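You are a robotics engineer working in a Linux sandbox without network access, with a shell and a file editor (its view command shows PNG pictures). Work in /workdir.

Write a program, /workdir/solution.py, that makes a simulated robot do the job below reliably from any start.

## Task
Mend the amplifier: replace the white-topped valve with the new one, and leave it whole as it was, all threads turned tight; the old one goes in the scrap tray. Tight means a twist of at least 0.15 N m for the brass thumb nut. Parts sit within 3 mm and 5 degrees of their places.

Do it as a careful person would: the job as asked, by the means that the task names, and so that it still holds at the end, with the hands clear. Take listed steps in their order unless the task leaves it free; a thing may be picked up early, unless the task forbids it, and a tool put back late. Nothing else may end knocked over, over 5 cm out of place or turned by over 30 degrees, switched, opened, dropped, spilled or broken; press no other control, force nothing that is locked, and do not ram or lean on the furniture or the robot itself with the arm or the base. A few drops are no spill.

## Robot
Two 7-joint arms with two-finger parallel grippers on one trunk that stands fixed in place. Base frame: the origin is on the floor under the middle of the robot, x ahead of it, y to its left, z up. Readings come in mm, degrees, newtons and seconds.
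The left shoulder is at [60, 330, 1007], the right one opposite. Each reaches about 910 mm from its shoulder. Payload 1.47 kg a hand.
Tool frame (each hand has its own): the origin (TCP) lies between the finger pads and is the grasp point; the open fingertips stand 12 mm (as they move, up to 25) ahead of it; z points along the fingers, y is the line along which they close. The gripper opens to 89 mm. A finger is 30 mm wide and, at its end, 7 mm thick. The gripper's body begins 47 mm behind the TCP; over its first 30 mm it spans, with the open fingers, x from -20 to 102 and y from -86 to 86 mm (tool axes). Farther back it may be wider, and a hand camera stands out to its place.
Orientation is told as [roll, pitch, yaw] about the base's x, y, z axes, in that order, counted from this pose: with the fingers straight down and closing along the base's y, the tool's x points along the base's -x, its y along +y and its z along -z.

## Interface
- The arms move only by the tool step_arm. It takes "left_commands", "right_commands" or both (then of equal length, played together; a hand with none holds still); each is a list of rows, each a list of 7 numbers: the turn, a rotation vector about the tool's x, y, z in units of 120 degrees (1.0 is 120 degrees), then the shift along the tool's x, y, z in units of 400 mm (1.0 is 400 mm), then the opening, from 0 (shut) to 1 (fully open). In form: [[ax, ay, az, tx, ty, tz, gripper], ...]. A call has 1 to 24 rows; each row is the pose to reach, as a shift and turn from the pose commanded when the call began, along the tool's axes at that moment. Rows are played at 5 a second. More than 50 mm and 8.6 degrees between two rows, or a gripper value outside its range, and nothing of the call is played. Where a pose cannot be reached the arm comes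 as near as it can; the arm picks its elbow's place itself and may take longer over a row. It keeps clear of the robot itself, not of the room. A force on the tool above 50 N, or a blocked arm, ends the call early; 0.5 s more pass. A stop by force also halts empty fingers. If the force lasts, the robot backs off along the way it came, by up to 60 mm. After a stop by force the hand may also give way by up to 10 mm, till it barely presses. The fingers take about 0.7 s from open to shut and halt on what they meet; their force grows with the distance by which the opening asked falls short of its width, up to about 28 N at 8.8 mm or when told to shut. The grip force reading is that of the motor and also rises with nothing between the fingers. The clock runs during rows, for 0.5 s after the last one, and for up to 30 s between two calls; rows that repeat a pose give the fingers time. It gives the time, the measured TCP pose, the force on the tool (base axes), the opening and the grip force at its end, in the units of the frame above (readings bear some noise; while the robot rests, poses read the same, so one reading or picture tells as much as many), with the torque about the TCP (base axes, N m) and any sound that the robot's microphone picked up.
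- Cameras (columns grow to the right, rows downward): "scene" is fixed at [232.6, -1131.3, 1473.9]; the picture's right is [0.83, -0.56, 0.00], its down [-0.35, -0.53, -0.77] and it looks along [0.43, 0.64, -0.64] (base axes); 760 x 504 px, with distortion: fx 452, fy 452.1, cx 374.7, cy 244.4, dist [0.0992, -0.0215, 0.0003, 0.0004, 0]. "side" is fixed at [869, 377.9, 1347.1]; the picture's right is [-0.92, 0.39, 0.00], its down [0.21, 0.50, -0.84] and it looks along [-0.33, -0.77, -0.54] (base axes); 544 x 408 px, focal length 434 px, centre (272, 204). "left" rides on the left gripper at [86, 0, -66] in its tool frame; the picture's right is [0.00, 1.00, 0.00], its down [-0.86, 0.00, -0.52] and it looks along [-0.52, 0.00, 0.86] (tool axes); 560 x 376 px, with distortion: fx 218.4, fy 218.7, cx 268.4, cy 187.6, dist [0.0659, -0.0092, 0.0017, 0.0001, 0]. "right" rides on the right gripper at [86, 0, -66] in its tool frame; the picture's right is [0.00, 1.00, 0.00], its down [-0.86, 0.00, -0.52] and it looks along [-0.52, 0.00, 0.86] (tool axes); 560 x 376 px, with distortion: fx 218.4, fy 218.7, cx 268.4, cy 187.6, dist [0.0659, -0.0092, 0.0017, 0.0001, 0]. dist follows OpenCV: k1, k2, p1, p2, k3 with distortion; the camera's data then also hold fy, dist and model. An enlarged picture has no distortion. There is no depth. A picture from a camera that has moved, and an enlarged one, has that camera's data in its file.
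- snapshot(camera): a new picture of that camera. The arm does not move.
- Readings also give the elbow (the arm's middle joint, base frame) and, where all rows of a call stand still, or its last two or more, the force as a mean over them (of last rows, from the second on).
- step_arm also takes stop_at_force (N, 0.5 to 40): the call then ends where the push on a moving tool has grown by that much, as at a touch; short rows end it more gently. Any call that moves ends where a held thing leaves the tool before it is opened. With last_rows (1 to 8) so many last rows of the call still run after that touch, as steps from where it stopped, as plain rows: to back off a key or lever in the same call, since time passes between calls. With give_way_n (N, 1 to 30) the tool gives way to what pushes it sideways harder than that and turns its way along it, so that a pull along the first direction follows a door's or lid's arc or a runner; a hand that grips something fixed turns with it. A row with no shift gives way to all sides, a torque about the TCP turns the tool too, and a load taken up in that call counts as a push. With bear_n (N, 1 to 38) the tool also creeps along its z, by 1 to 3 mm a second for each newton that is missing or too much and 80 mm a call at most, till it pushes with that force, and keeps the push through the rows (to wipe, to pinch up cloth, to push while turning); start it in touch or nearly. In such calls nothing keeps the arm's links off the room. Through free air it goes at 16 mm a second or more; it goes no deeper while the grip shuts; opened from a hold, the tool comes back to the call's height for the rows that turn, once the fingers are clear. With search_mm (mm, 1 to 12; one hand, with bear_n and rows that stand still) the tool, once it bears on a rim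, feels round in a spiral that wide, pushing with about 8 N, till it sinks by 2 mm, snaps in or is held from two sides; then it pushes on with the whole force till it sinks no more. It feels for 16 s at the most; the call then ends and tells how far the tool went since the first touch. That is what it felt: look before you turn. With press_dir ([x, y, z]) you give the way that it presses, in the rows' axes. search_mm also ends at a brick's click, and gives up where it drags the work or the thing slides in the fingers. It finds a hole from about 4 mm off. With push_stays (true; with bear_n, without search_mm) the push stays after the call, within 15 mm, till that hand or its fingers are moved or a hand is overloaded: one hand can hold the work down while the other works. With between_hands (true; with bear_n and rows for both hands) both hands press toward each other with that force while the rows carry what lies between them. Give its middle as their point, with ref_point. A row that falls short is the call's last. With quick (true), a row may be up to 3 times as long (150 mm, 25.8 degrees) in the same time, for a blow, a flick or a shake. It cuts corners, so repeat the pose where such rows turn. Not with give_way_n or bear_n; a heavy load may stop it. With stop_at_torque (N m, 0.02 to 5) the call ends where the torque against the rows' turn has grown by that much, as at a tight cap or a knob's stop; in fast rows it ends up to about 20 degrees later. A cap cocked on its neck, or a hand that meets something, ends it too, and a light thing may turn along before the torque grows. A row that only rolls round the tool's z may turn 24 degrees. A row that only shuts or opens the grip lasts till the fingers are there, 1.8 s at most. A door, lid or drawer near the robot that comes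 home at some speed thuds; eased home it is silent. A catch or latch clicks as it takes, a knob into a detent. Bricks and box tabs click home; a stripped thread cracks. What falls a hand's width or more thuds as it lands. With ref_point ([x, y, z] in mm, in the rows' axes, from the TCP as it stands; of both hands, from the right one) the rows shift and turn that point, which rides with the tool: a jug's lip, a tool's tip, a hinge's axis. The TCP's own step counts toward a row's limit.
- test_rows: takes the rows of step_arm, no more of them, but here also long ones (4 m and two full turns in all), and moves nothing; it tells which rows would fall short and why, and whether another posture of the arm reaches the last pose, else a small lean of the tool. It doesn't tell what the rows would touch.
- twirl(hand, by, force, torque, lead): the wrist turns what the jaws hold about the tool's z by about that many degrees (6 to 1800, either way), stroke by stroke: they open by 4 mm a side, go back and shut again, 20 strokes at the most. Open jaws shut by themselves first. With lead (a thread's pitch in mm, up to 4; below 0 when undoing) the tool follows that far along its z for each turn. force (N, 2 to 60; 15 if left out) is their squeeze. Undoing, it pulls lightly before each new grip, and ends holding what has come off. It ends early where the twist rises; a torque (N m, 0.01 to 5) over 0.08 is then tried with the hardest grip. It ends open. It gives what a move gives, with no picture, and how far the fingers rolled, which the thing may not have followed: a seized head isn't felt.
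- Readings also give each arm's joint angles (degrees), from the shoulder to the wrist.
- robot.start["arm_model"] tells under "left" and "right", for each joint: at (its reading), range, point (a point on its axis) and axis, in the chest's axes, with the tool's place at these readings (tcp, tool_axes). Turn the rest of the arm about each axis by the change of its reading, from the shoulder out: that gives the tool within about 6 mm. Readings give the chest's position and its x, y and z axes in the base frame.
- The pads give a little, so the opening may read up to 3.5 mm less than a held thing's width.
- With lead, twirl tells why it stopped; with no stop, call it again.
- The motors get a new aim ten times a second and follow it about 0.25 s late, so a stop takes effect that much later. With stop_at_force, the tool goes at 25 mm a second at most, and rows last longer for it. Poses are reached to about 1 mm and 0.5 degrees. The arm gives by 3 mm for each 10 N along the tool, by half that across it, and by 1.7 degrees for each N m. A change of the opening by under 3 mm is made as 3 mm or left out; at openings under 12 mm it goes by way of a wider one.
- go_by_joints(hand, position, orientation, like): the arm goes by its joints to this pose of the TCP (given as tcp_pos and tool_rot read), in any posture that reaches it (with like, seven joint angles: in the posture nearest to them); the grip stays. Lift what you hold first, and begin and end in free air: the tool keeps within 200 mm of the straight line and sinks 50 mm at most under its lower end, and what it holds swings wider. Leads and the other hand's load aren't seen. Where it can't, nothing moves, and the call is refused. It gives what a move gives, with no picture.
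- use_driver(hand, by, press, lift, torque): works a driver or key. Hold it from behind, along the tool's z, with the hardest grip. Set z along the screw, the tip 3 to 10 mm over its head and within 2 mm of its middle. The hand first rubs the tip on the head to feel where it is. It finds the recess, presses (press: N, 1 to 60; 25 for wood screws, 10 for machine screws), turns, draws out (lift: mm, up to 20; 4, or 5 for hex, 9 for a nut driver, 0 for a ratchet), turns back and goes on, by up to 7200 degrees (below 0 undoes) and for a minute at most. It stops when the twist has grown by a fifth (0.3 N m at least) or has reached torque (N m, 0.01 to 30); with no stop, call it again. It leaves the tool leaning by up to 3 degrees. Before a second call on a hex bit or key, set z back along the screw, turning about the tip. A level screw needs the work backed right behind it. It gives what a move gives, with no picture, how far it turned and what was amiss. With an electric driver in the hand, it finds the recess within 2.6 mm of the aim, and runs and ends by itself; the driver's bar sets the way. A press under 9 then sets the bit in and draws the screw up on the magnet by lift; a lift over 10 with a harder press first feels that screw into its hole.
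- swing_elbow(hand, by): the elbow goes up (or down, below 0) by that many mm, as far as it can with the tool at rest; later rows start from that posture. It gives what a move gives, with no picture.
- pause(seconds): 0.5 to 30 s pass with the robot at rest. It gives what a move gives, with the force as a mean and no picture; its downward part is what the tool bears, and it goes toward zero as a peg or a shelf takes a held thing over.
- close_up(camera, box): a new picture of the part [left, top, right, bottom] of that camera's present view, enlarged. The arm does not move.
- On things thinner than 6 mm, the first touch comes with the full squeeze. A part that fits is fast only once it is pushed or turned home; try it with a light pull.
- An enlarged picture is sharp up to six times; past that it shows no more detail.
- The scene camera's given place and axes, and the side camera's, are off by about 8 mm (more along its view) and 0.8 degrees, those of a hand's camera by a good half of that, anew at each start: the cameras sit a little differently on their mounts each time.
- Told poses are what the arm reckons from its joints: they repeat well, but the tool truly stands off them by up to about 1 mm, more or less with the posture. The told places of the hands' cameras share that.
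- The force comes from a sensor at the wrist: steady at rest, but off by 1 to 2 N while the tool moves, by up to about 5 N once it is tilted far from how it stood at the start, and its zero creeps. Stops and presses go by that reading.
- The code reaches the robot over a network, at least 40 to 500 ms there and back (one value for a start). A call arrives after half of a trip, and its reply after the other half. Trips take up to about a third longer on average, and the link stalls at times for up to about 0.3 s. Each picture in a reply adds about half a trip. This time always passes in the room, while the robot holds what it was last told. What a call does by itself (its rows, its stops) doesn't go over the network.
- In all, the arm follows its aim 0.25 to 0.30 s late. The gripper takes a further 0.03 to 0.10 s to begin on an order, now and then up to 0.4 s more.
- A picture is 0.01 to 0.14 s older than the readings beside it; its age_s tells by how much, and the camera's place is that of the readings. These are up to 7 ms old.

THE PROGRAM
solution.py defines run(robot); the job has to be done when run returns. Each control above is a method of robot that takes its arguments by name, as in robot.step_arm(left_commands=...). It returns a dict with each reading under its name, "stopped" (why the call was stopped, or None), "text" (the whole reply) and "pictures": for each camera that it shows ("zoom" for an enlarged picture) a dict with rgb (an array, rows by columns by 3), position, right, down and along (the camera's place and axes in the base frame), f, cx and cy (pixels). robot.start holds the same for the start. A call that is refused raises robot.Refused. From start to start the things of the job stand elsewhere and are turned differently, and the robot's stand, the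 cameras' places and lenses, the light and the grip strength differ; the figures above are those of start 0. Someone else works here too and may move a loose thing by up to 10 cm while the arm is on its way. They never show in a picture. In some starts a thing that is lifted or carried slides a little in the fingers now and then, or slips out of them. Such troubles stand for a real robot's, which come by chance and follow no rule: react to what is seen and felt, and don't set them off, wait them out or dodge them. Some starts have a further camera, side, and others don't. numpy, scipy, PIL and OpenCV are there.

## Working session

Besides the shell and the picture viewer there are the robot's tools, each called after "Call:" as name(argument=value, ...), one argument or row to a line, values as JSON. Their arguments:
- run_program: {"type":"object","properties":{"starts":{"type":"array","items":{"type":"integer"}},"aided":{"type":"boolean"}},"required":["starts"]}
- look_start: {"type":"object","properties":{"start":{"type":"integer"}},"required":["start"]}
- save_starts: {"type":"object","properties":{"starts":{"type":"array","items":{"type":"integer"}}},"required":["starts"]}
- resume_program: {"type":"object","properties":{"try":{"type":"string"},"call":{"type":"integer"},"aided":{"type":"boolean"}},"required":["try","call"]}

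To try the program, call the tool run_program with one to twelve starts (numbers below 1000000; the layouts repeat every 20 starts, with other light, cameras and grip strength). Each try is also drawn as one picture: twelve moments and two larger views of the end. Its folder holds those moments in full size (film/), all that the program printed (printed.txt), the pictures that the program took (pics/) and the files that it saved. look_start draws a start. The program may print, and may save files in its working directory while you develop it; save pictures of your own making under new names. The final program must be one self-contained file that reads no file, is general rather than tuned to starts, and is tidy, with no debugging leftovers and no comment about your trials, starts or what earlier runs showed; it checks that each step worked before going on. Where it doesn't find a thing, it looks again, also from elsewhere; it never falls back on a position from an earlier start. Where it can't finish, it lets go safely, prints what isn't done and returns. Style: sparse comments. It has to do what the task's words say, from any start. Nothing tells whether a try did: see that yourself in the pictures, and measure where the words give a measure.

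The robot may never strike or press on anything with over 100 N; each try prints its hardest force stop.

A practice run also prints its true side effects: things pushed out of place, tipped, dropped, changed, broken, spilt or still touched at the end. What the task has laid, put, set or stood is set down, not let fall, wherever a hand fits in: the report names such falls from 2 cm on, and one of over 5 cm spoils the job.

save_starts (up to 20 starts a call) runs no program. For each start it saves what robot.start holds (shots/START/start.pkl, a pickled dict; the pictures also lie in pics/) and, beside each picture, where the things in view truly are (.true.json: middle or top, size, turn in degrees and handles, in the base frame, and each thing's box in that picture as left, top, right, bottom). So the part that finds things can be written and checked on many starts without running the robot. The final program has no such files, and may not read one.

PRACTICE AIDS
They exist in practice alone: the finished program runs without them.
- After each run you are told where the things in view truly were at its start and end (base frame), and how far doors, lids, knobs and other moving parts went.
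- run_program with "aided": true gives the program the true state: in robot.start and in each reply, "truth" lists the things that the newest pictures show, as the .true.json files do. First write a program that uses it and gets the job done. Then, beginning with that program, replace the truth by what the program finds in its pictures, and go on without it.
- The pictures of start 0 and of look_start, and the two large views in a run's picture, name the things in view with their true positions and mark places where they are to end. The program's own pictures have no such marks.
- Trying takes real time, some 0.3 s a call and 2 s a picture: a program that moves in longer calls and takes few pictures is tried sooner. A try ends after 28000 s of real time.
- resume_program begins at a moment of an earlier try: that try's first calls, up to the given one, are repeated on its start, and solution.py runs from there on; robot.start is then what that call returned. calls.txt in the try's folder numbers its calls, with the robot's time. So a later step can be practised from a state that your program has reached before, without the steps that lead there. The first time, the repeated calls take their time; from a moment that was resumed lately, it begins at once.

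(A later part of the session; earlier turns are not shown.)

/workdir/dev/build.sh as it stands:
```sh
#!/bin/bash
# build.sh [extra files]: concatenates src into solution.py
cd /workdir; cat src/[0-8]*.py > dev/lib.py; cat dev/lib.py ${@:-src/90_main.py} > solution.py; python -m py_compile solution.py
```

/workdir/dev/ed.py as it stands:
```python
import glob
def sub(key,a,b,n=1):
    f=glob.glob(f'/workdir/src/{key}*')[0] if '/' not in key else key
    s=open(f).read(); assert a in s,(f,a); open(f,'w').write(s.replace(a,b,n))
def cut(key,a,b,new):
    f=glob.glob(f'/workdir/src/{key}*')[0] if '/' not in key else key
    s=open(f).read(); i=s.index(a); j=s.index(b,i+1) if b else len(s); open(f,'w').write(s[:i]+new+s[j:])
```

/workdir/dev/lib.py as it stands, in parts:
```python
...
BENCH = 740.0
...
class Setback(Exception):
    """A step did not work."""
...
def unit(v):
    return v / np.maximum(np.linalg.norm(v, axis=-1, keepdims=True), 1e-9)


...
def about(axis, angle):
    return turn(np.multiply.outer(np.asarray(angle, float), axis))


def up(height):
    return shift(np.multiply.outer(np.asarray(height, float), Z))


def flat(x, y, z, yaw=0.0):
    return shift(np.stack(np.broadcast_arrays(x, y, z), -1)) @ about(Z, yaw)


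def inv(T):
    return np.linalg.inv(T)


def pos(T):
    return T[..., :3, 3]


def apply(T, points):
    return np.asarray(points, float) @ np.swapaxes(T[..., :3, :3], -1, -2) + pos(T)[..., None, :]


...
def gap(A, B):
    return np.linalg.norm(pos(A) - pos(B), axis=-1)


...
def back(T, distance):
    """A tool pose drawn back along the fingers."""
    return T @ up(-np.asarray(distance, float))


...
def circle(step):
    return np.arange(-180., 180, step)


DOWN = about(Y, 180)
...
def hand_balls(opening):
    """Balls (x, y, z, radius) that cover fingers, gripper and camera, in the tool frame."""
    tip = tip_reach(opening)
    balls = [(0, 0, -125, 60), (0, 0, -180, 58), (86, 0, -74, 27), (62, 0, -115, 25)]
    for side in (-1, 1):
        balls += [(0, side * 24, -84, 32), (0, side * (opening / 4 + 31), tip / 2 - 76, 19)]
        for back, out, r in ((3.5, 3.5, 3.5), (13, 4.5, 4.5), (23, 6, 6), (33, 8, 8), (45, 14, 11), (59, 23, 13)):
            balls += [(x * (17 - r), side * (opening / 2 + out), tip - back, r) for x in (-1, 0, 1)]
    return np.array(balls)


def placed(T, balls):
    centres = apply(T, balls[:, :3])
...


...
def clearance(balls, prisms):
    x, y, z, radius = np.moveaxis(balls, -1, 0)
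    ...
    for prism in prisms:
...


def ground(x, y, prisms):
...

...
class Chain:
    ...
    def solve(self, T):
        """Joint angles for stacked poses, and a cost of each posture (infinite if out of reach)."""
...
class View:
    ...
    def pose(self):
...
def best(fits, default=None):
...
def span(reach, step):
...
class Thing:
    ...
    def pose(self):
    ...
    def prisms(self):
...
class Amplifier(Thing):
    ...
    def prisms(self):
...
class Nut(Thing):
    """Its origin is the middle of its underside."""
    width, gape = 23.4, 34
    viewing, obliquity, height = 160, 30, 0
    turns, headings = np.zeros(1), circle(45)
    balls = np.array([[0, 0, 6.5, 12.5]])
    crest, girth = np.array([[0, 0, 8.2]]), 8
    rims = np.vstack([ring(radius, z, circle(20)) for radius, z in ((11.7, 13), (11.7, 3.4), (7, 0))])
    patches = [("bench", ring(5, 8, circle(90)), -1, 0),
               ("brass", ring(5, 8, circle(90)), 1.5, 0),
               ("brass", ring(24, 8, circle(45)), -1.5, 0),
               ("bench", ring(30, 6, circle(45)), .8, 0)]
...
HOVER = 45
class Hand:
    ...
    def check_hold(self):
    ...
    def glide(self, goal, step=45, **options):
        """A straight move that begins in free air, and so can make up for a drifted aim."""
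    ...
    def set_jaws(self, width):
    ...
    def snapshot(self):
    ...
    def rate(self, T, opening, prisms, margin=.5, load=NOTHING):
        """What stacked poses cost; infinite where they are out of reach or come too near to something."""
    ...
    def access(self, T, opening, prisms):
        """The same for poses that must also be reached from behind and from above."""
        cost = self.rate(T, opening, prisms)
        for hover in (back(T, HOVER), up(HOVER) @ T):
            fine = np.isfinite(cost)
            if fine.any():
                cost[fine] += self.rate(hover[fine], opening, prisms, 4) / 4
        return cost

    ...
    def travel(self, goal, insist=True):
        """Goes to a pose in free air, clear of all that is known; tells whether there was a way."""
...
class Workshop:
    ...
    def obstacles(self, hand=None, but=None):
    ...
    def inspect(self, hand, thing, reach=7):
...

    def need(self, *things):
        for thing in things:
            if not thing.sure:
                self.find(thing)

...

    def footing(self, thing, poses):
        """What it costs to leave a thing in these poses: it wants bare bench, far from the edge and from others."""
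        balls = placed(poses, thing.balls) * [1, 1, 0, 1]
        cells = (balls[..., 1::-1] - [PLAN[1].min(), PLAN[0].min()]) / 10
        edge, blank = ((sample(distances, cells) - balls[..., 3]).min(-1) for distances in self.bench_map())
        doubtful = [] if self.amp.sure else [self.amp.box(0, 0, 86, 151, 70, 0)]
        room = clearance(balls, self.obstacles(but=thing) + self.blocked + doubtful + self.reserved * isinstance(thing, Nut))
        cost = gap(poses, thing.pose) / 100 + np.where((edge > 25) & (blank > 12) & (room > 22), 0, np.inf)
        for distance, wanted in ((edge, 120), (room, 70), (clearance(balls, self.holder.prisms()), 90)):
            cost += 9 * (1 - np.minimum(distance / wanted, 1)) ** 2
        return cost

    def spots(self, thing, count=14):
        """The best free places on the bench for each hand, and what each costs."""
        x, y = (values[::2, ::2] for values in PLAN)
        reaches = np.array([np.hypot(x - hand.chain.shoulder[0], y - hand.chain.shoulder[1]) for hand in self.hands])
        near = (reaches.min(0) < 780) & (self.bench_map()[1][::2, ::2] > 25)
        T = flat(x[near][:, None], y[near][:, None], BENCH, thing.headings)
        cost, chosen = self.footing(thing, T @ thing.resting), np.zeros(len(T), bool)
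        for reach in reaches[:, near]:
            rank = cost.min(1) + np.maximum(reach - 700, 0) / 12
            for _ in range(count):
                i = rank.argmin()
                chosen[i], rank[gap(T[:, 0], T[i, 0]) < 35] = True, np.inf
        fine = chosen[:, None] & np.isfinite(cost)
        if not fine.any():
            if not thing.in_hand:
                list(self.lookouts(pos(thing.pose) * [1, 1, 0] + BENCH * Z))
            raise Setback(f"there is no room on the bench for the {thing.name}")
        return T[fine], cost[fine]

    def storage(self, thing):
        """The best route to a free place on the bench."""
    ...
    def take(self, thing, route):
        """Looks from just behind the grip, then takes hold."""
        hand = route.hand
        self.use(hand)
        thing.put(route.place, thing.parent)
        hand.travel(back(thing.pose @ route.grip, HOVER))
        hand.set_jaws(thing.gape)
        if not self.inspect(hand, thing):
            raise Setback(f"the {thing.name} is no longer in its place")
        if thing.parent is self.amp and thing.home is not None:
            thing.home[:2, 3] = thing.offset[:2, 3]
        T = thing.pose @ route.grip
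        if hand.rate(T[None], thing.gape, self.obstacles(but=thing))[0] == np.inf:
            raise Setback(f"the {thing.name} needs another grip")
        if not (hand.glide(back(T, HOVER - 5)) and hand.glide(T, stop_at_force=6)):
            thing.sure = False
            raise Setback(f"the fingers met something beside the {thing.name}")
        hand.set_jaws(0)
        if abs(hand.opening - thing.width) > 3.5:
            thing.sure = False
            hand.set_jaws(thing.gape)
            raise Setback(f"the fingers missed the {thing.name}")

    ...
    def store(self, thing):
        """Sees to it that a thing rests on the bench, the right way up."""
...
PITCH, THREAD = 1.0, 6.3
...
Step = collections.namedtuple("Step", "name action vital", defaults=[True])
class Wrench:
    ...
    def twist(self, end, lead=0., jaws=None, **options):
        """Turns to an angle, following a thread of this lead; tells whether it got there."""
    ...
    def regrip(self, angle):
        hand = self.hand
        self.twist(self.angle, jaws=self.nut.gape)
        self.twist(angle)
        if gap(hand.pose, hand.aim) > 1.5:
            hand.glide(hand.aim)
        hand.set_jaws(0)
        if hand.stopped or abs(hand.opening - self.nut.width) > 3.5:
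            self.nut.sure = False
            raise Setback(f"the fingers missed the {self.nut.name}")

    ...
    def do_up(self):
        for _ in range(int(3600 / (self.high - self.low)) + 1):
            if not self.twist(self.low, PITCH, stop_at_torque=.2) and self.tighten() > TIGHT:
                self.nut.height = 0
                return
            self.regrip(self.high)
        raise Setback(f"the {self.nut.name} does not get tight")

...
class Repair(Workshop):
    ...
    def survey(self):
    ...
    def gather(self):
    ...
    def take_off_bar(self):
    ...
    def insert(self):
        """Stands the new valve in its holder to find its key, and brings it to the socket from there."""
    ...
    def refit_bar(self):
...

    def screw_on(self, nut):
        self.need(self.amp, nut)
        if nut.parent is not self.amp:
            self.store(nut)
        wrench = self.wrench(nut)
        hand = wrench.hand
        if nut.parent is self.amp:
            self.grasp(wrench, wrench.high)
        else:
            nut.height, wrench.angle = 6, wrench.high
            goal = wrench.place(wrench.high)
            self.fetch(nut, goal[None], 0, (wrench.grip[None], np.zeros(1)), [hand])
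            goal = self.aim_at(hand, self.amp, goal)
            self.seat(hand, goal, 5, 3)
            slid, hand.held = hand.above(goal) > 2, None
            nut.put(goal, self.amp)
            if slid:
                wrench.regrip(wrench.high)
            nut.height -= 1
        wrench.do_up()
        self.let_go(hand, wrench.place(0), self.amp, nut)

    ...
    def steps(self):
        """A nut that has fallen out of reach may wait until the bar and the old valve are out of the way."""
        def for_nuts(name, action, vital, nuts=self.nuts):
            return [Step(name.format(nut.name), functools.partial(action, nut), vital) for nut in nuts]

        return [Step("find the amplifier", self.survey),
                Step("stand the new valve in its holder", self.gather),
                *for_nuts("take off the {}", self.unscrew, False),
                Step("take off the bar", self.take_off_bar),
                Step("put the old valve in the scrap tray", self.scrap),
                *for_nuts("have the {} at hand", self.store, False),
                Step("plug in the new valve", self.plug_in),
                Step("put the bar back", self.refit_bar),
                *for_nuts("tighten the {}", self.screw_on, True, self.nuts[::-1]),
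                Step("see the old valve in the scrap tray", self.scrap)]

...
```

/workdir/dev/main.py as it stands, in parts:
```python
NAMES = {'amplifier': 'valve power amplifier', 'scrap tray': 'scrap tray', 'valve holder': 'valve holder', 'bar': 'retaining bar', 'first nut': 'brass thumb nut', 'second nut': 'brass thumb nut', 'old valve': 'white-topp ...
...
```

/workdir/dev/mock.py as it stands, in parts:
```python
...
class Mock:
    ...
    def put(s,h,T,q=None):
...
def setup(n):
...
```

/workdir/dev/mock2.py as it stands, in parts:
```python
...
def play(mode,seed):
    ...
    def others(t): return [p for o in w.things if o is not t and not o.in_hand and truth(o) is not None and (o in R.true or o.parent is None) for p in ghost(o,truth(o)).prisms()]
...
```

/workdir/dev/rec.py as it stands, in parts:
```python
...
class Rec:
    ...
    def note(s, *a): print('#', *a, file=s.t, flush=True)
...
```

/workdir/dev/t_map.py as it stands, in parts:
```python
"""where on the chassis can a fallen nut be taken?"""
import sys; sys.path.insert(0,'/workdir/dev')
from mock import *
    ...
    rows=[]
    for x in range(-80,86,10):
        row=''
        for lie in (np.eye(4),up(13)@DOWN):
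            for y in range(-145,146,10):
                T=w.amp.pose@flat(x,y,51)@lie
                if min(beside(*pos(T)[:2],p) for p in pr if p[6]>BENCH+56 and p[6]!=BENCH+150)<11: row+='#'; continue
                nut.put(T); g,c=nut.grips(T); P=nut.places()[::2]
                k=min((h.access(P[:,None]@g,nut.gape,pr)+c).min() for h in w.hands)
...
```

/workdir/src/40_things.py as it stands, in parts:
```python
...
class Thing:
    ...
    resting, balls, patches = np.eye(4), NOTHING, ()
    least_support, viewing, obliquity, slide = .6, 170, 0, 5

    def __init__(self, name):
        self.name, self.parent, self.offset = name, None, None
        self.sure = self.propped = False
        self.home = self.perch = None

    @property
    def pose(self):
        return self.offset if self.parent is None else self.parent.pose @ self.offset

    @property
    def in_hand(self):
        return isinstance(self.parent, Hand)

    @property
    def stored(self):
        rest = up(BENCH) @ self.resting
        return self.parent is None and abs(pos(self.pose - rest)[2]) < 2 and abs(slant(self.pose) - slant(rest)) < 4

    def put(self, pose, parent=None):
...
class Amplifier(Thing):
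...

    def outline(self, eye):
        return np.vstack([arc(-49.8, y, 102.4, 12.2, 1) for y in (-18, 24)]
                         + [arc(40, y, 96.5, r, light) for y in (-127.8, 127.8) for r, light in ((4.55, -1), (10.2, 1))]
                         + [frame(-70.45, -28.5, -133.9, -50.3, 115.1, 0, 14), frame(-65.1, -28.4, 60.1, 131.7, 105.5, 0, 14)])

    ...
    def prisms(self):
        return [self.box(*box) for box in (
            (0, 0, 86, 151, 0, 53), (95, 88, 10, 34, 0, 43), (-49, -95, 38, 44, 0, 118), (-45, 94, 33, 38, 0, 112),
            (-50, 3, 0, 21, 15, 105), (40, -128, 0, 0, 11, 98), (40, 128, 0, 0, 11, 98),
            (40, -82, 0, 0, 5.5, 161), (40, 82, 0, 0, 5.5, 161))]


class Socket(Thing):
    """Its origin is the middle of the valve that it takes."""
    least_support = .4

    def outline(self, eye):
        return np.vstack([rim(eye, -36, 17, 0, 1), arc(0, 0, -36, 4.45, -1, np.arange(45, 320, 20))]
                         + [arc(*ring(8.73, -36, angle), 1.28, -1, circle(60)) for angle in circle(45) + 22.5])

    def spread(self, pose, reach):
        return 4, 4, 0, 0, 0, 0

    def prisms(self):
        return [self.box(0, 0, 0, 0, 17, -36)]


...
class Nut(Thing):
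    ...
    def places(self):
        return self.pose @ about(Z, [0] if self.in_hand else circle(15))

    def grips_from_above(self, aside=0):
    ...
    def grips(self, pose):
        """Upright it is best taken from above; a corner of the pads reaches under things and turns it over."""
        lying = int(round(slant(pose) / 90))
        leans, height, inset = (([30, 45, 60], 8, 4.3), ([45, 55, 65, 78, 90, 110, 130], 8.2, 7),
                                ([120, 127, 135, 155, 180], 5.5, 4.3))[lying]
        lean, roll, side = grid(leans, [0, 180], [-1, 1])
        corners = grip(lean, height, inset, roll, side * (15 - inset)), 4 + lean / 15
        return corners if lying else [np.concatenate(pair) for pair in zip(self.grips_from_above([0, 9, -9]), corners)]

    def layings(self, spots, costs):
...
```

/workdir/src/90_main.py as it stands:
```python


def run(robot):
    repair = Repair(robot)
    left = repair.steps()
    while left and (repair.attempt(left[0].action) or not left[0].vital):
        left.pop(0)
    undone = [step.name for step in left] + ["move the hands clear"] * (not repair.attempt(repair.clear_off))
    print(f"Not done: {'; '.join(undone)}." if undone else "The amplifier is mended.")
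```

Call:
resume_program(
  try="033_start103",
  call=243,
  aided=true,
)

```text
start 103: the program ran to its end; ended at 615 s after 32 calls; force stops 0; side effects: none; picture: runs/036_start103/film.png
truly, at the start (base frame, mm): valve power amplifier middle [681.0, -246.0, 821.0], turned -93.0 degrees; retaining bar middle [641.0, -244.0, 884.0], turned -93.0 degrees; valve middle [643.0, -208.0, 840.0], turned -93.0 degrees; valve middle [603.0, -633.0, 755.0], turned -93.0 degrees; brass thumb nut middle [645.0, -162.0, 897.0], turned -93.0 degrees; brass thumb nut middle [637.0, -326.0, 897.0], turned -93.0 degrees; white-topped valve middle [639.0, -280.0, 840.0], turned -93.0 degrees; poweramp scrap top [624.0, 204.0, 744.0], turned -68.0 degrees; power amplifier level knob middle [585.0, -313.0, 771.0], turned to 100.0 degrees (shut 0.0, open 270.0); power amplifier presence knob middle [583.0, -358.0, 771.0], turned to 100.0 degrees (shut 0.0, open 270.0)
truly, at the end (base frame, mm): valve power amplifier middle [681.0, -246.0, 821.0], turned -93.0 degrees; retaining bar middle [720.0, -560.0, 746.0], turned -105.0 degrees; valve middle [643.0, -208.0, 840.0], turned -93.0 degrees; valve middle [605.0, -484.0, 800.0], turned -125.0 degrees; brass thumb nut middle [620.0, 61.0, 746.0], turned 54.0 degrees; brass thumb nut middle [661.0, -19.0, 746.0], turned 54.0 degrees; white-topped valve middle [632.0, 200.0, 759.0], turned -104.0 degrees; poweramp scrap top [624.0, 204.0, 744.0], turned -68.0 degrees; power amplifier level knob middle [585.0, -313.0, 771.0], turned to 100.0 degrees (shut 0.0, open 270.0); power amplifier presence knob middle [583.0, -358.0, 771.0], turned to 100.0 degrees (shut 0.0, open 270.0); amplifier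 leaflet middle [933.0, -291.0, 873.0], turned -83.0 degrees; valve holder middle [605.0, -483.0, 752.0], turned -90.0 degrees; green mini plug middle [794.0, -632.0, 754.0], turned -90.0 degrees; green mini plug middle [794.0, -668.0, 754.0], turned -90.0 degrees
truly, parts that move: power amplifier level knob turns from 0 (shut) to 270 (open) degrees: 100 at the start, 100 to 100 on the way, 100 at the end; power amplifier presence knob turns from 0 (shut) to 270 (open) degrees: 100 at the start, 100 to 100 on the way, 100 at the end
82 stud top 50 behind TCP: half width 18.3 [ 18.7  81.9 111. ] stopped in row 9 (right hand): [ 0.7 -0.2  0.6]
82 stud top 61 behind TCP: half width 21.4 [ 15.6  81.9 100.4] stopped in row 7 (right hand): [ 0.2 -0.1 -0.5]
82 stud top 68 behind TCP: half width 23.4 [13.6 82.1 92.7] stopped in row 6 (right hand): [ 0.6 -0.2 -0.5]
82 stud top 75 behind TCP: half width 24.9 [12.1 82.2 86.2] stopped in row 5 (right hand): [ 0.3 -0.2 -0.5]
82 stud top 80 behind TCP: half width 25.3 [11.7 81.9 80.9] stopped in row 5 (right hand): [ 0.5 -0.2 -0.4]
62 stud top 52 behind TCP: half width 18.6 [ 18.4  61.9 108.6] stopped in row 9 (right hand): [ 0.7 -0.1 -0.5]
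62 stud top 60 behind TCP: half width 20.8 [ 16.2  61.9 100.5] stopped in row 8 (right hand): [ 0.1 -0.4 -0.3]
62 stud top 67 behind TCP: half width 23.1 [13.9 62.1 93.6] stopped in row 7 (right hand): [ 0.3 -0.2 -0.3]
62 stud top 74 behind TCP: half width 28.4 [ 8.6 62.1 86.6] stopped in row 4 (right hand): [ 0.6 -0.7  1.1]
done, calls 32
```

```bash
cd /workdir && cp -r src /tmp/src_before_chassis && cat > /tmp/e.py <<'EOF'
import sys; sys.path.insert(0,'/workdir/dev')
from ed import *
sub('20','''    balls = [(0, 0, -125, 60), (0, 0, -180, 58), (86, 0, -74, 27), (62, 0, -115, 25)]
    for side in (-1, 1):
        balls += [(0, side * 24, -84, 32), (0, side * (opening / 4 + 31), tip / 2 - 76, 19)]
''','''    balls = [(0, 0, -142, 56), (0, 0, -180, 58), (86, 0, -74, 27), (62, 0, -115, 25)]
    for side in (-1, 1):
        balls += [(0, side * y, z, r) for y, z, r in ((12, -67, 22), (26, -86, 28), (20, -112, 38))]
        balls += [(0, side * (opening / 4 + 31), tip / 2 - 76, 19)]
''')
cut('40','''            (0, 0, 86, 151, 0, 53)''','''

class Socket''','''            (0, 0, 86, 151, 0, 53), (95, 88, 10, 34, 0, 43), (-50, -93, 36, 44, 0, 116), (-47, 95, 33, 38, 0, 107),
            (-50, 3, 0, 21, 15, 105), *[(40, side * y, 0, 0, radius, top) for side in (-1, 1)
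                                        for y, radius, top in ((128, 12.5, 98), (82, 5.5, 148), (82, 3, 161))])]
''')
sub('40','''        return self.pose @ about(Z, [0] if self.in_hand else circle(15))
''','''        return self.pose @ about(Z, [0] if self.in_hand else circle(6 if self.aloft else 15))
''')
sub('40','''    def outline(self, eye):
        rise = unit(eye)[2]''','''    @property
    def aloft(self):
        return self.parent is None and pos(self.pose)[2] > BENCH + 40

    def outline(self, eye):
        rise = unit(eye)[2]''')
sub('40','''        return corners if lying else [np.concatenate(pair) for pair in zip(self.grips_from_above([0, 9, -9]), corners)]
''','''        asides = span(12, 3) if self.aloft else [0, 9, -9]
        poses, costs = self.grips_from_above(asides)
        if lying == 1 or lying and not self.aloft:
            return corners
        return np.r_[up(13) @ DOWN @ poses if lying else poses, corners[0]], np.r_[costs + 8 * lying, corners[1]]
''')
sub('50','''self.rate(hover[fine], opening, prisms, 4) / 4''','''self.rate(hover[fine], opening, prisms, 1.5) / 4''')
EOF
python /tmp/e.py; dev/build.sh; sed -i 's/P=nut.places()\[::2\]/P=nut.places()/; s/range(-80,86,10)/range(-20,86,7)/; s/range(-145,146,10)/range(-145,146,20)/' dev/t_map.py; sed -n '/def grips(self, pose):/,/def layings/p' src/40_things.py | head -20;  (timeout 550 python -W ignore dev/t_map.py 9 > /tmp/map9.txt & timeout 550 python -W ignore dev/t_map.py 0 > /tmp/map0.txt; wait); cat /tmp/map9.txt /tmp/map0.txt
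```

```text
    def grips(self, pose):
        """Upright it is best taken from above; a corner of the pads reaches under things and turns it over."""
        lying = int(round(slant(pose) / 90))
        leans, height, inset = (([30, 45, 60], 8, 4.3), ([45, 55, 65, 78, 90, 110, 130], 8.2, 7),
                                ([120, 127, 135, 155, 180], 5.5, 4.3))[lying]
        lean, roll, side = grid(leans, [0, 180], [-1, 1])
        corners = grip(lean, height, inset, roll, side * (15 - inset)), 4 + lean / 15
        asides = span(12, 3) if self.aloft else [0, 9, -9]
        poses, costs = self.grips_from_above(asides)
        if lying == 1 or lying and not self.aloft:
            return corners
        return np.r_[up(13) @ DOWN @ poses if lying else poses, corners[0]], np.r_[costs + 8 * lying, corners[1]]

    def layings(self, spots, costs):
    def grips(self, pose):
        along, spin, lean, roll = grid([0, 20, -20, 42, -42, 66, -66], [90, -90], [0, 10, 20], [0, 180])
        return flat(0, along, 0, spin) @ grip(lean, 0, 10.5 - .22 * lean, roll), lean / 4 + abs(along) / 4


class Valve(Thing):
full
 -20 ######XXXX#####   ######XXXX#####   
 -13 ######XXXX#####   ######XXXX#####   
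  -6 .#####XXXX#####   .#####XXXX#####   
   1 .XXXXXXXXXXXXX.   .XXXXXXXXXXXXX.   
   8 .XXXXXXXXXXXXXX   .XXXXXXXXXXXXXX   
  15 .XXXX##XX#XXXXX   .XXXX##XX#XXXXX   
  22 .#XXX##X###XX##   .#XXX##X###XX##   
  29 ##X#X##X####X##   ##X#X##X####X##   
  36 ####X##X#######   ####X##X#######   
  43 ####X##X#######   ####X##X#######   
  50 ##X#X##X#######   ##X#X##X#######   
  57 .#XXX##X###XX##   .#XXX##X###XX##   
  64 ...XX##..#.XX..   ...XX##..#.XX..   
  71 ...X.......X...   ...X.......X...   
  78 ...............   ...............   
  85 ...............   ...............   
bar off, old out
 -20 ######XXXX#####   ######XXXX#####   
 -13 ######XX.X#####   ######XX..#####   
  -6 .#####XX..#####   .#####XX..#####   
   1 ..XXXXX....XXX.   ..XXXXX.....XX.   
   8 ..XXXXX....XXX.   ..XXX.X....XXX.   
  15 ..XXX##..#X.XX.   ..XXX##..#..XX.   
  22 .#XXX##.###XX##   .#XXX##.###.X##   
  29 ##X#X##.####X##   ##X#X##.####X##   
  36 ####X##.#######   ####X##.#######   
  43 ####X##.#######   ####X##.#######   
  50 ##X#X##.#######   ##X#X##.#######   
  57 .#X.X##.###.X##   .#X.X##.###.X##   
  64 .....##..#.....   .....##..#.....   
  71 ...............   ...............   
  78 ...............   ...............   
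  85 ...............   ...............   
full
 -20 ######XXXX#####   ######XXXX#####   
 -13 ######XXXX#####   ######XXXX#####   
  -6 .#####XXXX#####   .#####XXXX#####   
   1 .XXXXXXXXXXXXX.   .XXXXXXXXXXXXX.   
   8 .XXXXXXXXXXXXXX   .XXXXXXXXXXXXXX   
  15 .XXXX##XX#XXXXX   .XXXX##XX#XXXXX   
  22 .#XXX##X###XX##   .#XXX##X###XX##   
  29 ##X#X##X####X##   ##X#X##X####X##   
  36 ####X##X#######   ####X##X#######   
  43 ####X##X#######   ####X##X#######   
  50 ##X#X##X#######   ##X#X##X#######   
  57 .#XXX##X###XX##   .#XXX##X###XX##   
  64 ...XX##..#.XX..   ...XX##..#.XX..   
  71 ...X.......X...   ...X.......X...   
  78 ...X...........   ...............   
  85 ...............   ...............   
bar off, old out
 -20 ######XXXX#####   ######XXXX#####   
 -13 ######XX.X#####   ######XX..#####   
  -6 .#####XX..#####   .#####XX..#####   
   1 .XXXXXXX..XXXX.   ..XXXXXX..X.XX.   
   8 .XXXXXX...XXXX.   .XXXX.X....XXX.   
  15 ..XXX##..#X.XX.   ..XXX##..#..XX.   
  22 .#XXX##.###.X##   .#XXX##.###.X##   
  29 ##X#X##.####X##   ##X#X##.####X##   
  36 ####X##.#######   ####X##.#######   
  43 ####X##.#######   ####X##.#######   
  50 ##X#X##.#######   ##X#X##.#######   
  57 .#X.X##.###.X##   .#X.X##.###.X##   
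  64 .....##..#.....   .....##..#.....   
  71 ...............   ...............   
  78 ...............   ...............   
  85 ...............   ...............   
```

```bash
cd /workdir && cat > /tmp/t.py <<'EOF'
import sys; sys.path.insert(0,'/workdir/dev')
from mock import *
np.set_printoptions(precision=1,suppress=True,linewidth=170)
R,w=setup(9); w.survey(); w.gather()
nut=w.nuts[1]; w.nuts[0].put(flat(300,600,BENCH)); w.bar.put(flat(300,900,BENCH+12)); w.old.put(flat(300,-900,BENCH+12))
pr=w.obstacles(but=nut); h=w.hands[1]
for y in (-97,-65,75,100):
  for x in (4,6,8):
    T=w.amp.pose@flat(x,y,53+8-6.1+24.6)@DOWN
    B=hand_balls(34); P=placed(T,B)
    c=np.array([[clearance(b[None],[p]) for p in pr] for b in P])
    k=np.argsort(c.min(1))[:2]
    print(x,y,[(B[i],c[i].argmin(),round(c[i].min(),1)) for i in k],h.chain.solve(T[None])[1],h.access(T[None],34,pr))
EOF
python -W ignore /tmp/t.py
```

```text
4 -97 [(array([ 12.5, -21.5,  11.6,   4.5]), np.int64(2), np.float64(1.0)), (array([  9. , -25. ,  -8.4,   8. ]), np.int64(2), np.float64(1.0))] [0.] [inf]
6 -97 [(array([  0. , -20.5,  21.1,   3.5]), np.int64(0), np.float64(1.9)), (array([ 13.5, -20.5,  21.1,   3.5]), np.int64(0), np.float64(1.9))] [0.] [4.5]
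8 -97 [(array([  0. , -20.5,  21.1,   3.5]), np.int64(0), np.float64(1.9)), (array([ 13.5, -20.5,  21.1,   3.5]), np.int64(0), np.float64(1.9))] [0.] [4.2]
4 -65 [(array([  0.,  26., -86.,  28.]), np.int64(38), np.float64(-1.6)), (array([ 12.5, -21.5,  11.6,   4.5]), np.int64(2), np.float64(1.0))] [0.] [inf]
6 -65 [(array([  0.,  26., -86.,  28.]), np.int64(38), np.float64(-3.1)), (array([-9. , 25. , -8.4,  8. ]), np.int64(34), np.float64(-0.7))] [0.] [inf]
8 -65 [(array([  0.,  26., -86.,  28.]), np.int64(38), np.float64(-4.6)), (array([-9. , 25. , -8.4,  8. ]), np.int64(34), np.float64(-2.7))] [0.] [inf]
4 75 [(array([ 9. , 25. , -8.4,  8. ]), np.int64(3), np.float64(1.0)), (array([13.5, 20.5, 21.1,  3.5]), np.int64(3), np.float64(1.0))] [0.] [inf]
6 75 [(array([  0. , -20.5,  21.1,   3.5]), np.int64(0), np.float64(1.9)), (array([ 13.5, -20.5,  21.1,   3.5]), np.int64(0), np.float64(1.9))] [0.] [4.5]
8 75 [(array([  0. , -20.5,  21.1,   3.5]), np.int64(0), np.float64(1.9)), (array([ 13.5, -20.5,  21.1,   3.5]), np.int64(0), np.float64(1.9))] [0.] [4.2]
4 100 [(array([ 12.5, -21.5,  11.6,   4.5]), np.int64(3), np.float64(1.0)), (array([ 9. , 25. , -8.4,  8. ]), np.int64(3), np.float64(1.0))] [0.] [inf]
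6 100 [(array([  0. , -20.5,  21.1,   3.5]), np.int64(0), np.float64(1.9)), (array([ 13.5, -20.5,  21.1,   3.5]), np.int64(0), np.float64(1.9))] [0.] [4.5]
8 100 [(array([  0. , -20.5,  21.1,   3.5]), np.int64(0), np.float64(1.9)), (array([ 13.5, -20.5,  21.1,   3.5]), np.int64(0), np.float64(1.9))] [0.] [4.2]
```

```bash
cd /workdir && sed -i 's/(0, 0, 86, 151, 0, 53)/(0, 0, 86, 151, 0, 51)/' src/40_things.py && dev/build.sh && sed -i 's/range(-20,86,7)/range(-20,30,7)/; s/range(-145,146,20)/range(-140,146,12)/' dev/t_map.py; (timeout 550 python -W ignore dev/t_map.py 9 > /tmp/map9.txt & timeout 550 python -W ignore dev/t_map.py 0 > /tmp/map0.txt; wait); cat /tmp/map9.txt /tmp/map0.txt
```

```text
full
 -20 #########XXXXXXX########   #########XXX.XXX########   
 -13 #########XXX.XXX########   #########XXX.XXX########   
  -6 #########XXX.XXX########   #########XXX.XXX########   
   1 .XXXXXXXXXXX.XXXXXXXXXX.   .XXXXXXXXXXX.XXXXXXXXXX.   
   8 XXXXXXXXXXXXXXXXXXXXXXXX   XXXXXXXXXXXXXXXXXXXXXXXX   
  15 .XXXXXXX##XXXX##XXXXXXXX   .XXXXXXX##XXXX##XXXXXXXX   
  22 ###XXXX####XX####XXXXX##   ###XXXX####XX####XXXXX##   
  29 ###X##X####XX####X##X###   ###X##X####XX####X##X###   
bar off, old out
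 -20 #########XXX....########   #########XXX....########   
 -13 #########XXX....########   #########XXX....########   
  -6 #########XX.....########   #########XX.....########   
   1 .....XX...X.............   .....XX...X.............   
   8 .....XX...X.............   .....XX...X.............   
  15 .....XX.##X...##........   .....XX.##X...##........   
  22 ###.XXX####..####X..X.##   ###.XXX####..####X..X.##   
  29 ###.##X####..####X##.###   ###.##X####..####X##.###   
full
 -20 #########XXXXXXX########   #########XXX.XXX########   
 -13 #########XXX.XXX########   #########XXX.XXX########   
  -6 #########XXX.XXX########   #########XXX.XXX########   
   1 .XXXXXXXXXXX.XXXXXXXXXX.   .XXXXXXXXXXX.XXXXXXXXXX.   
   8 XXXXXXXXXXXXXXXXXXXXXXXX   XXXXXXXXXXXXXXXXXXXXXXXX   
  15 XXXXXXXX##XXXX##XXXXXXXX   XXXXXXXX##XXXX##XXXXXXXX   
  22 ###XXXX####XX####XXXXX##   ###XXXX####XX####XXXXX##   
  29 ###X##X####XX####X##X###   ###X##X####XX####X##X###   
bar off, old out
 -20 #########XXX....########   #########XXX....########   
 -13 #########XXX....########   #########XXX....########   
  -6 #########XX.....########   #########XX.....########   
   1 .....XX...X.............   .....XX...X.............   
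   8 .....XX...X.............   .....XX...X.............   
  15 .....XX.##X...##........   .....XX.##X...##........   
  22 ###.XXX####..####X..X.##   ###.XXX####..####X..X.##   
  29 ###.##X####..####X##.###   ###.##X####..####X##.###   
```

```bash
cd /workdir && cat > /tmp/e.py <<'EOF'
import sys; sys.path.insert(0,'/workdir/dev')
from ed import *
sub('60','''        if not self.inspect(hand, thing):
            raise Setback(f"the {thing.name} is no longer in its place")
''','''        if not (self.inspect(hand, thing) or self.screened(hand, thing)):
            raise Setback(f"the {thing.name} is no longer in its place")
''')
sub('60','''        if not (hand.glide(back(T, HOVER - 5)) and hand.glide(T, stop_at_force=6)):
            thing.sure = False
            raise Setback(f"the fingers met something beside the {thing.name}")
        hand.set_jaws(0)
        if abs(hand.opening - thing.width) > 3.5:
            thing.sure = False
            hand.set_jaws(thing.gape)
''','''        if not (hand.glide(back(T, HOVER - 5)) and hand.glide(T, stop_at_force=6)):
            thing.sure = False
            raise Setback(f"the fingers met something beside the {thing.name}")
        hand.set_jaws(0)
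        thing.sure = abs(hand.opening - thing.width) <= 3.5
        if not thing.sure:
            hand.set_jaws(thing.gape)
''')
sub('60','''    def need(self, *things):''','''    def screened(self, hand, thing):
        """Whether the amplifier's parts hide a loose thing from a hand's camera."""
        sight = np.linspace(pos(thing.pose) + 8 * Z, pos(hand.pose @ hand.camera), 20)
        return thing.parent is None and (sight[:, 2] < ground(*sight[:, :2].T, self.amp.prisms())).any()

    def need(self, *things):''')
sub('60','''        cost = gap(poses, thing.pose) / 100 + np.where((edge > 25) & (blank > 12) & (room > 22), 0, np.inf)
''','''        cost = gap(poses, thing.pose) / 100 + (np.maximum(self.reaches(*pos(poses).T[:2]).min(0).T - 640, 0) / 60) ** 2
        cost += np.where((edge > 25) & (blank > 12) & (room > 22), 0, np.inf)
''')
sub('60','''    def footing(self''','''    def reaches(self, x, y):
        return np.array([np.hypot(x - hand.chain.shoulder[0], y - hand.chain.shoulder[1]) for hand in self.hands])

    def footing(self''')
sub('60','''        reaches = np.array([np.hypot(x - hand.chain.shoulder[0], y - hand.chain.shoulder[1]) for hand in self.hands])
        near''','''        reaches = self.reaches(x, y)
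        near''')
sub('60','''it wants bare bench, far from the edge and from others.''','''bare bench in easy reach, far from the edge and others, is best.''')
sub('40','''    width, gape = 23.4, 34
''','''    width, gape, tight = 23.4, 34, False
''')
sub('70','''                self.nut.height = 0
                return''','''                self.nut.height, self.nut.tight = 0, True
                return''')
sub('70','''        hand = self.hand
        for _ in range(int(3600 / (self.high - self.low)) + 1):
            self.twist(self.high, PITCH)''','''        hand, self.nut.tight = self.hand, False
        for _ in range(int(3600 / (self.high - self.low)) + 1):
            self.twist(self.high, PITCH)''')
sub('70','''    def screw_on(self, nut):
        self.need(self.amp, nut)
        if nut.parent is not self.amp:
            self.store(nut)
        wrench''','''    def barred(self, nut):
        """Whether the bar alone keeps the hands from a fallen nut."""
        if not nut.aloft or self.storage(nut).hand:
            return False
        offset, self.bar.offset = self.bar.offset, None
        try:
            return self.storage(nut).hand is not None
        finally:
            self.bar.offset = offset

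    def fasten(self, nuts):
        for nut in nuts:
            if not nut.tight:
                self.screw_on(nut)

    def screw_on(self, nut):
        self.need(self.amp, nut)
        if nut.parent is not self.amp:
            if self.barred(nut):
                self.take_off_bar()
            self.store(nut)
            self.refit_bar()
        wrench''')
sub('70','''        def for_nuts(name, action, vital, nuts=self.nuts):
            return [Step(name.format(nut.name), functools.partial(action, nut), vital) for nut in nuts]
''','''        def for_nuts(name, action):
            return [Step(name.format(nut.name), functools.partial(action, nut), False) for nut in self.nuts]
''')
sub('70','self.unscrew, False)','self.unscrew)')
sub('70','self.store, False)','self.store)')
sub('70','''                *for_nuts("tighten the {}", self.screw_on, True, self.nuts[::-1]),
''','''                Step("tighten the second nut", lambda: self.fasten(self.nuts[1:]), False),
                Step("tighten the nuts", lambda: self.fasten(self.nuts)),
''')
EOF
python /tmp/e.py; cat > dev/x_alley.py <<'EOF'

def RESUME(repair, R):
    """practice only: leaves a nut on the chassis"""
    rng = np.random.default_rng(int(abs(R.start['left_joint angles'][0] * 100) + R.start['pictures']['scene']['rgb'].sum() % 1000))
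    when = rng.choice(['take off the first nut', 'take off the second nut', 'tighten the second nut', 'tighten the nuts']); todo = [when]
    lift0 = Workshop.lift
    def lift(w, hand, thing, *a):
        lift0(w, hand, thing, *a)
        if not (todo and R.tag == when and isinstance(thing, Nut)): return
        for _ in range(50):
            y = rng.choice([-1, 1]) * rng.uniform(60, 125); T = w.amp.pose @ flat(rng.uniform(1, 6), y, 162, rng.uniform(0, 360))
            if hand.rate((T @ inv(thing.offset))[None], 34, w.obstacles(hand), 3)[0] < np.inf: break
        todo.clear(); hand.travel(up(30) @ T @ inv(thing.offset)); hand.glide(T @ inv(thing.offset))
        hand.play([hand.aim] * 4, 40); hand.play([hand.aim] * 4, 0); hand.stopped = 'the held thing left the tool'
        R.snapshot(camera='scene'); c = [t for t in R.truth if t['name'] == NAMES[thing.name]]
        msg = ['DROP', when, round(y), '->', *[(np.round(apply(inv(w.amp.pose), [t['centre']])[0]).tolist(), t['tilt']) for t in c]]
        R.note(*msg); print(*msg); hand.check_hold()
    Workshop.lift = lift
TRIES = 6
EOF
dev/build.sh dev/rec.py dev/main.py dev/x_alley.py; (python -W ignore dev/mock2.py move 13 14 & python -W ignore dev/mock2.py plain 11 13; wait) | cut -c1-300
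```

```text
plain 11 L11 ok 426 69s unreach@cal<find<need nR65 fR12 sL0 bL0 oL20 nR0 nR8 bL0 sL0 fR12  
move 13 L13 ok 403 91s nR110 nR65 fR0 sR0 bR0 oL30 nR0 bR20 bR0 sR0 fL0 fR0 ['MOVED bar', 'DRAG bar True 55', 'MOVED bar'] 
plain 12 L12 ok 350 69s unreach@cal<find<need nR65 fL0 sL0 bL10 oL20 nR0 nL24 bL10 sL0 fL0  
```

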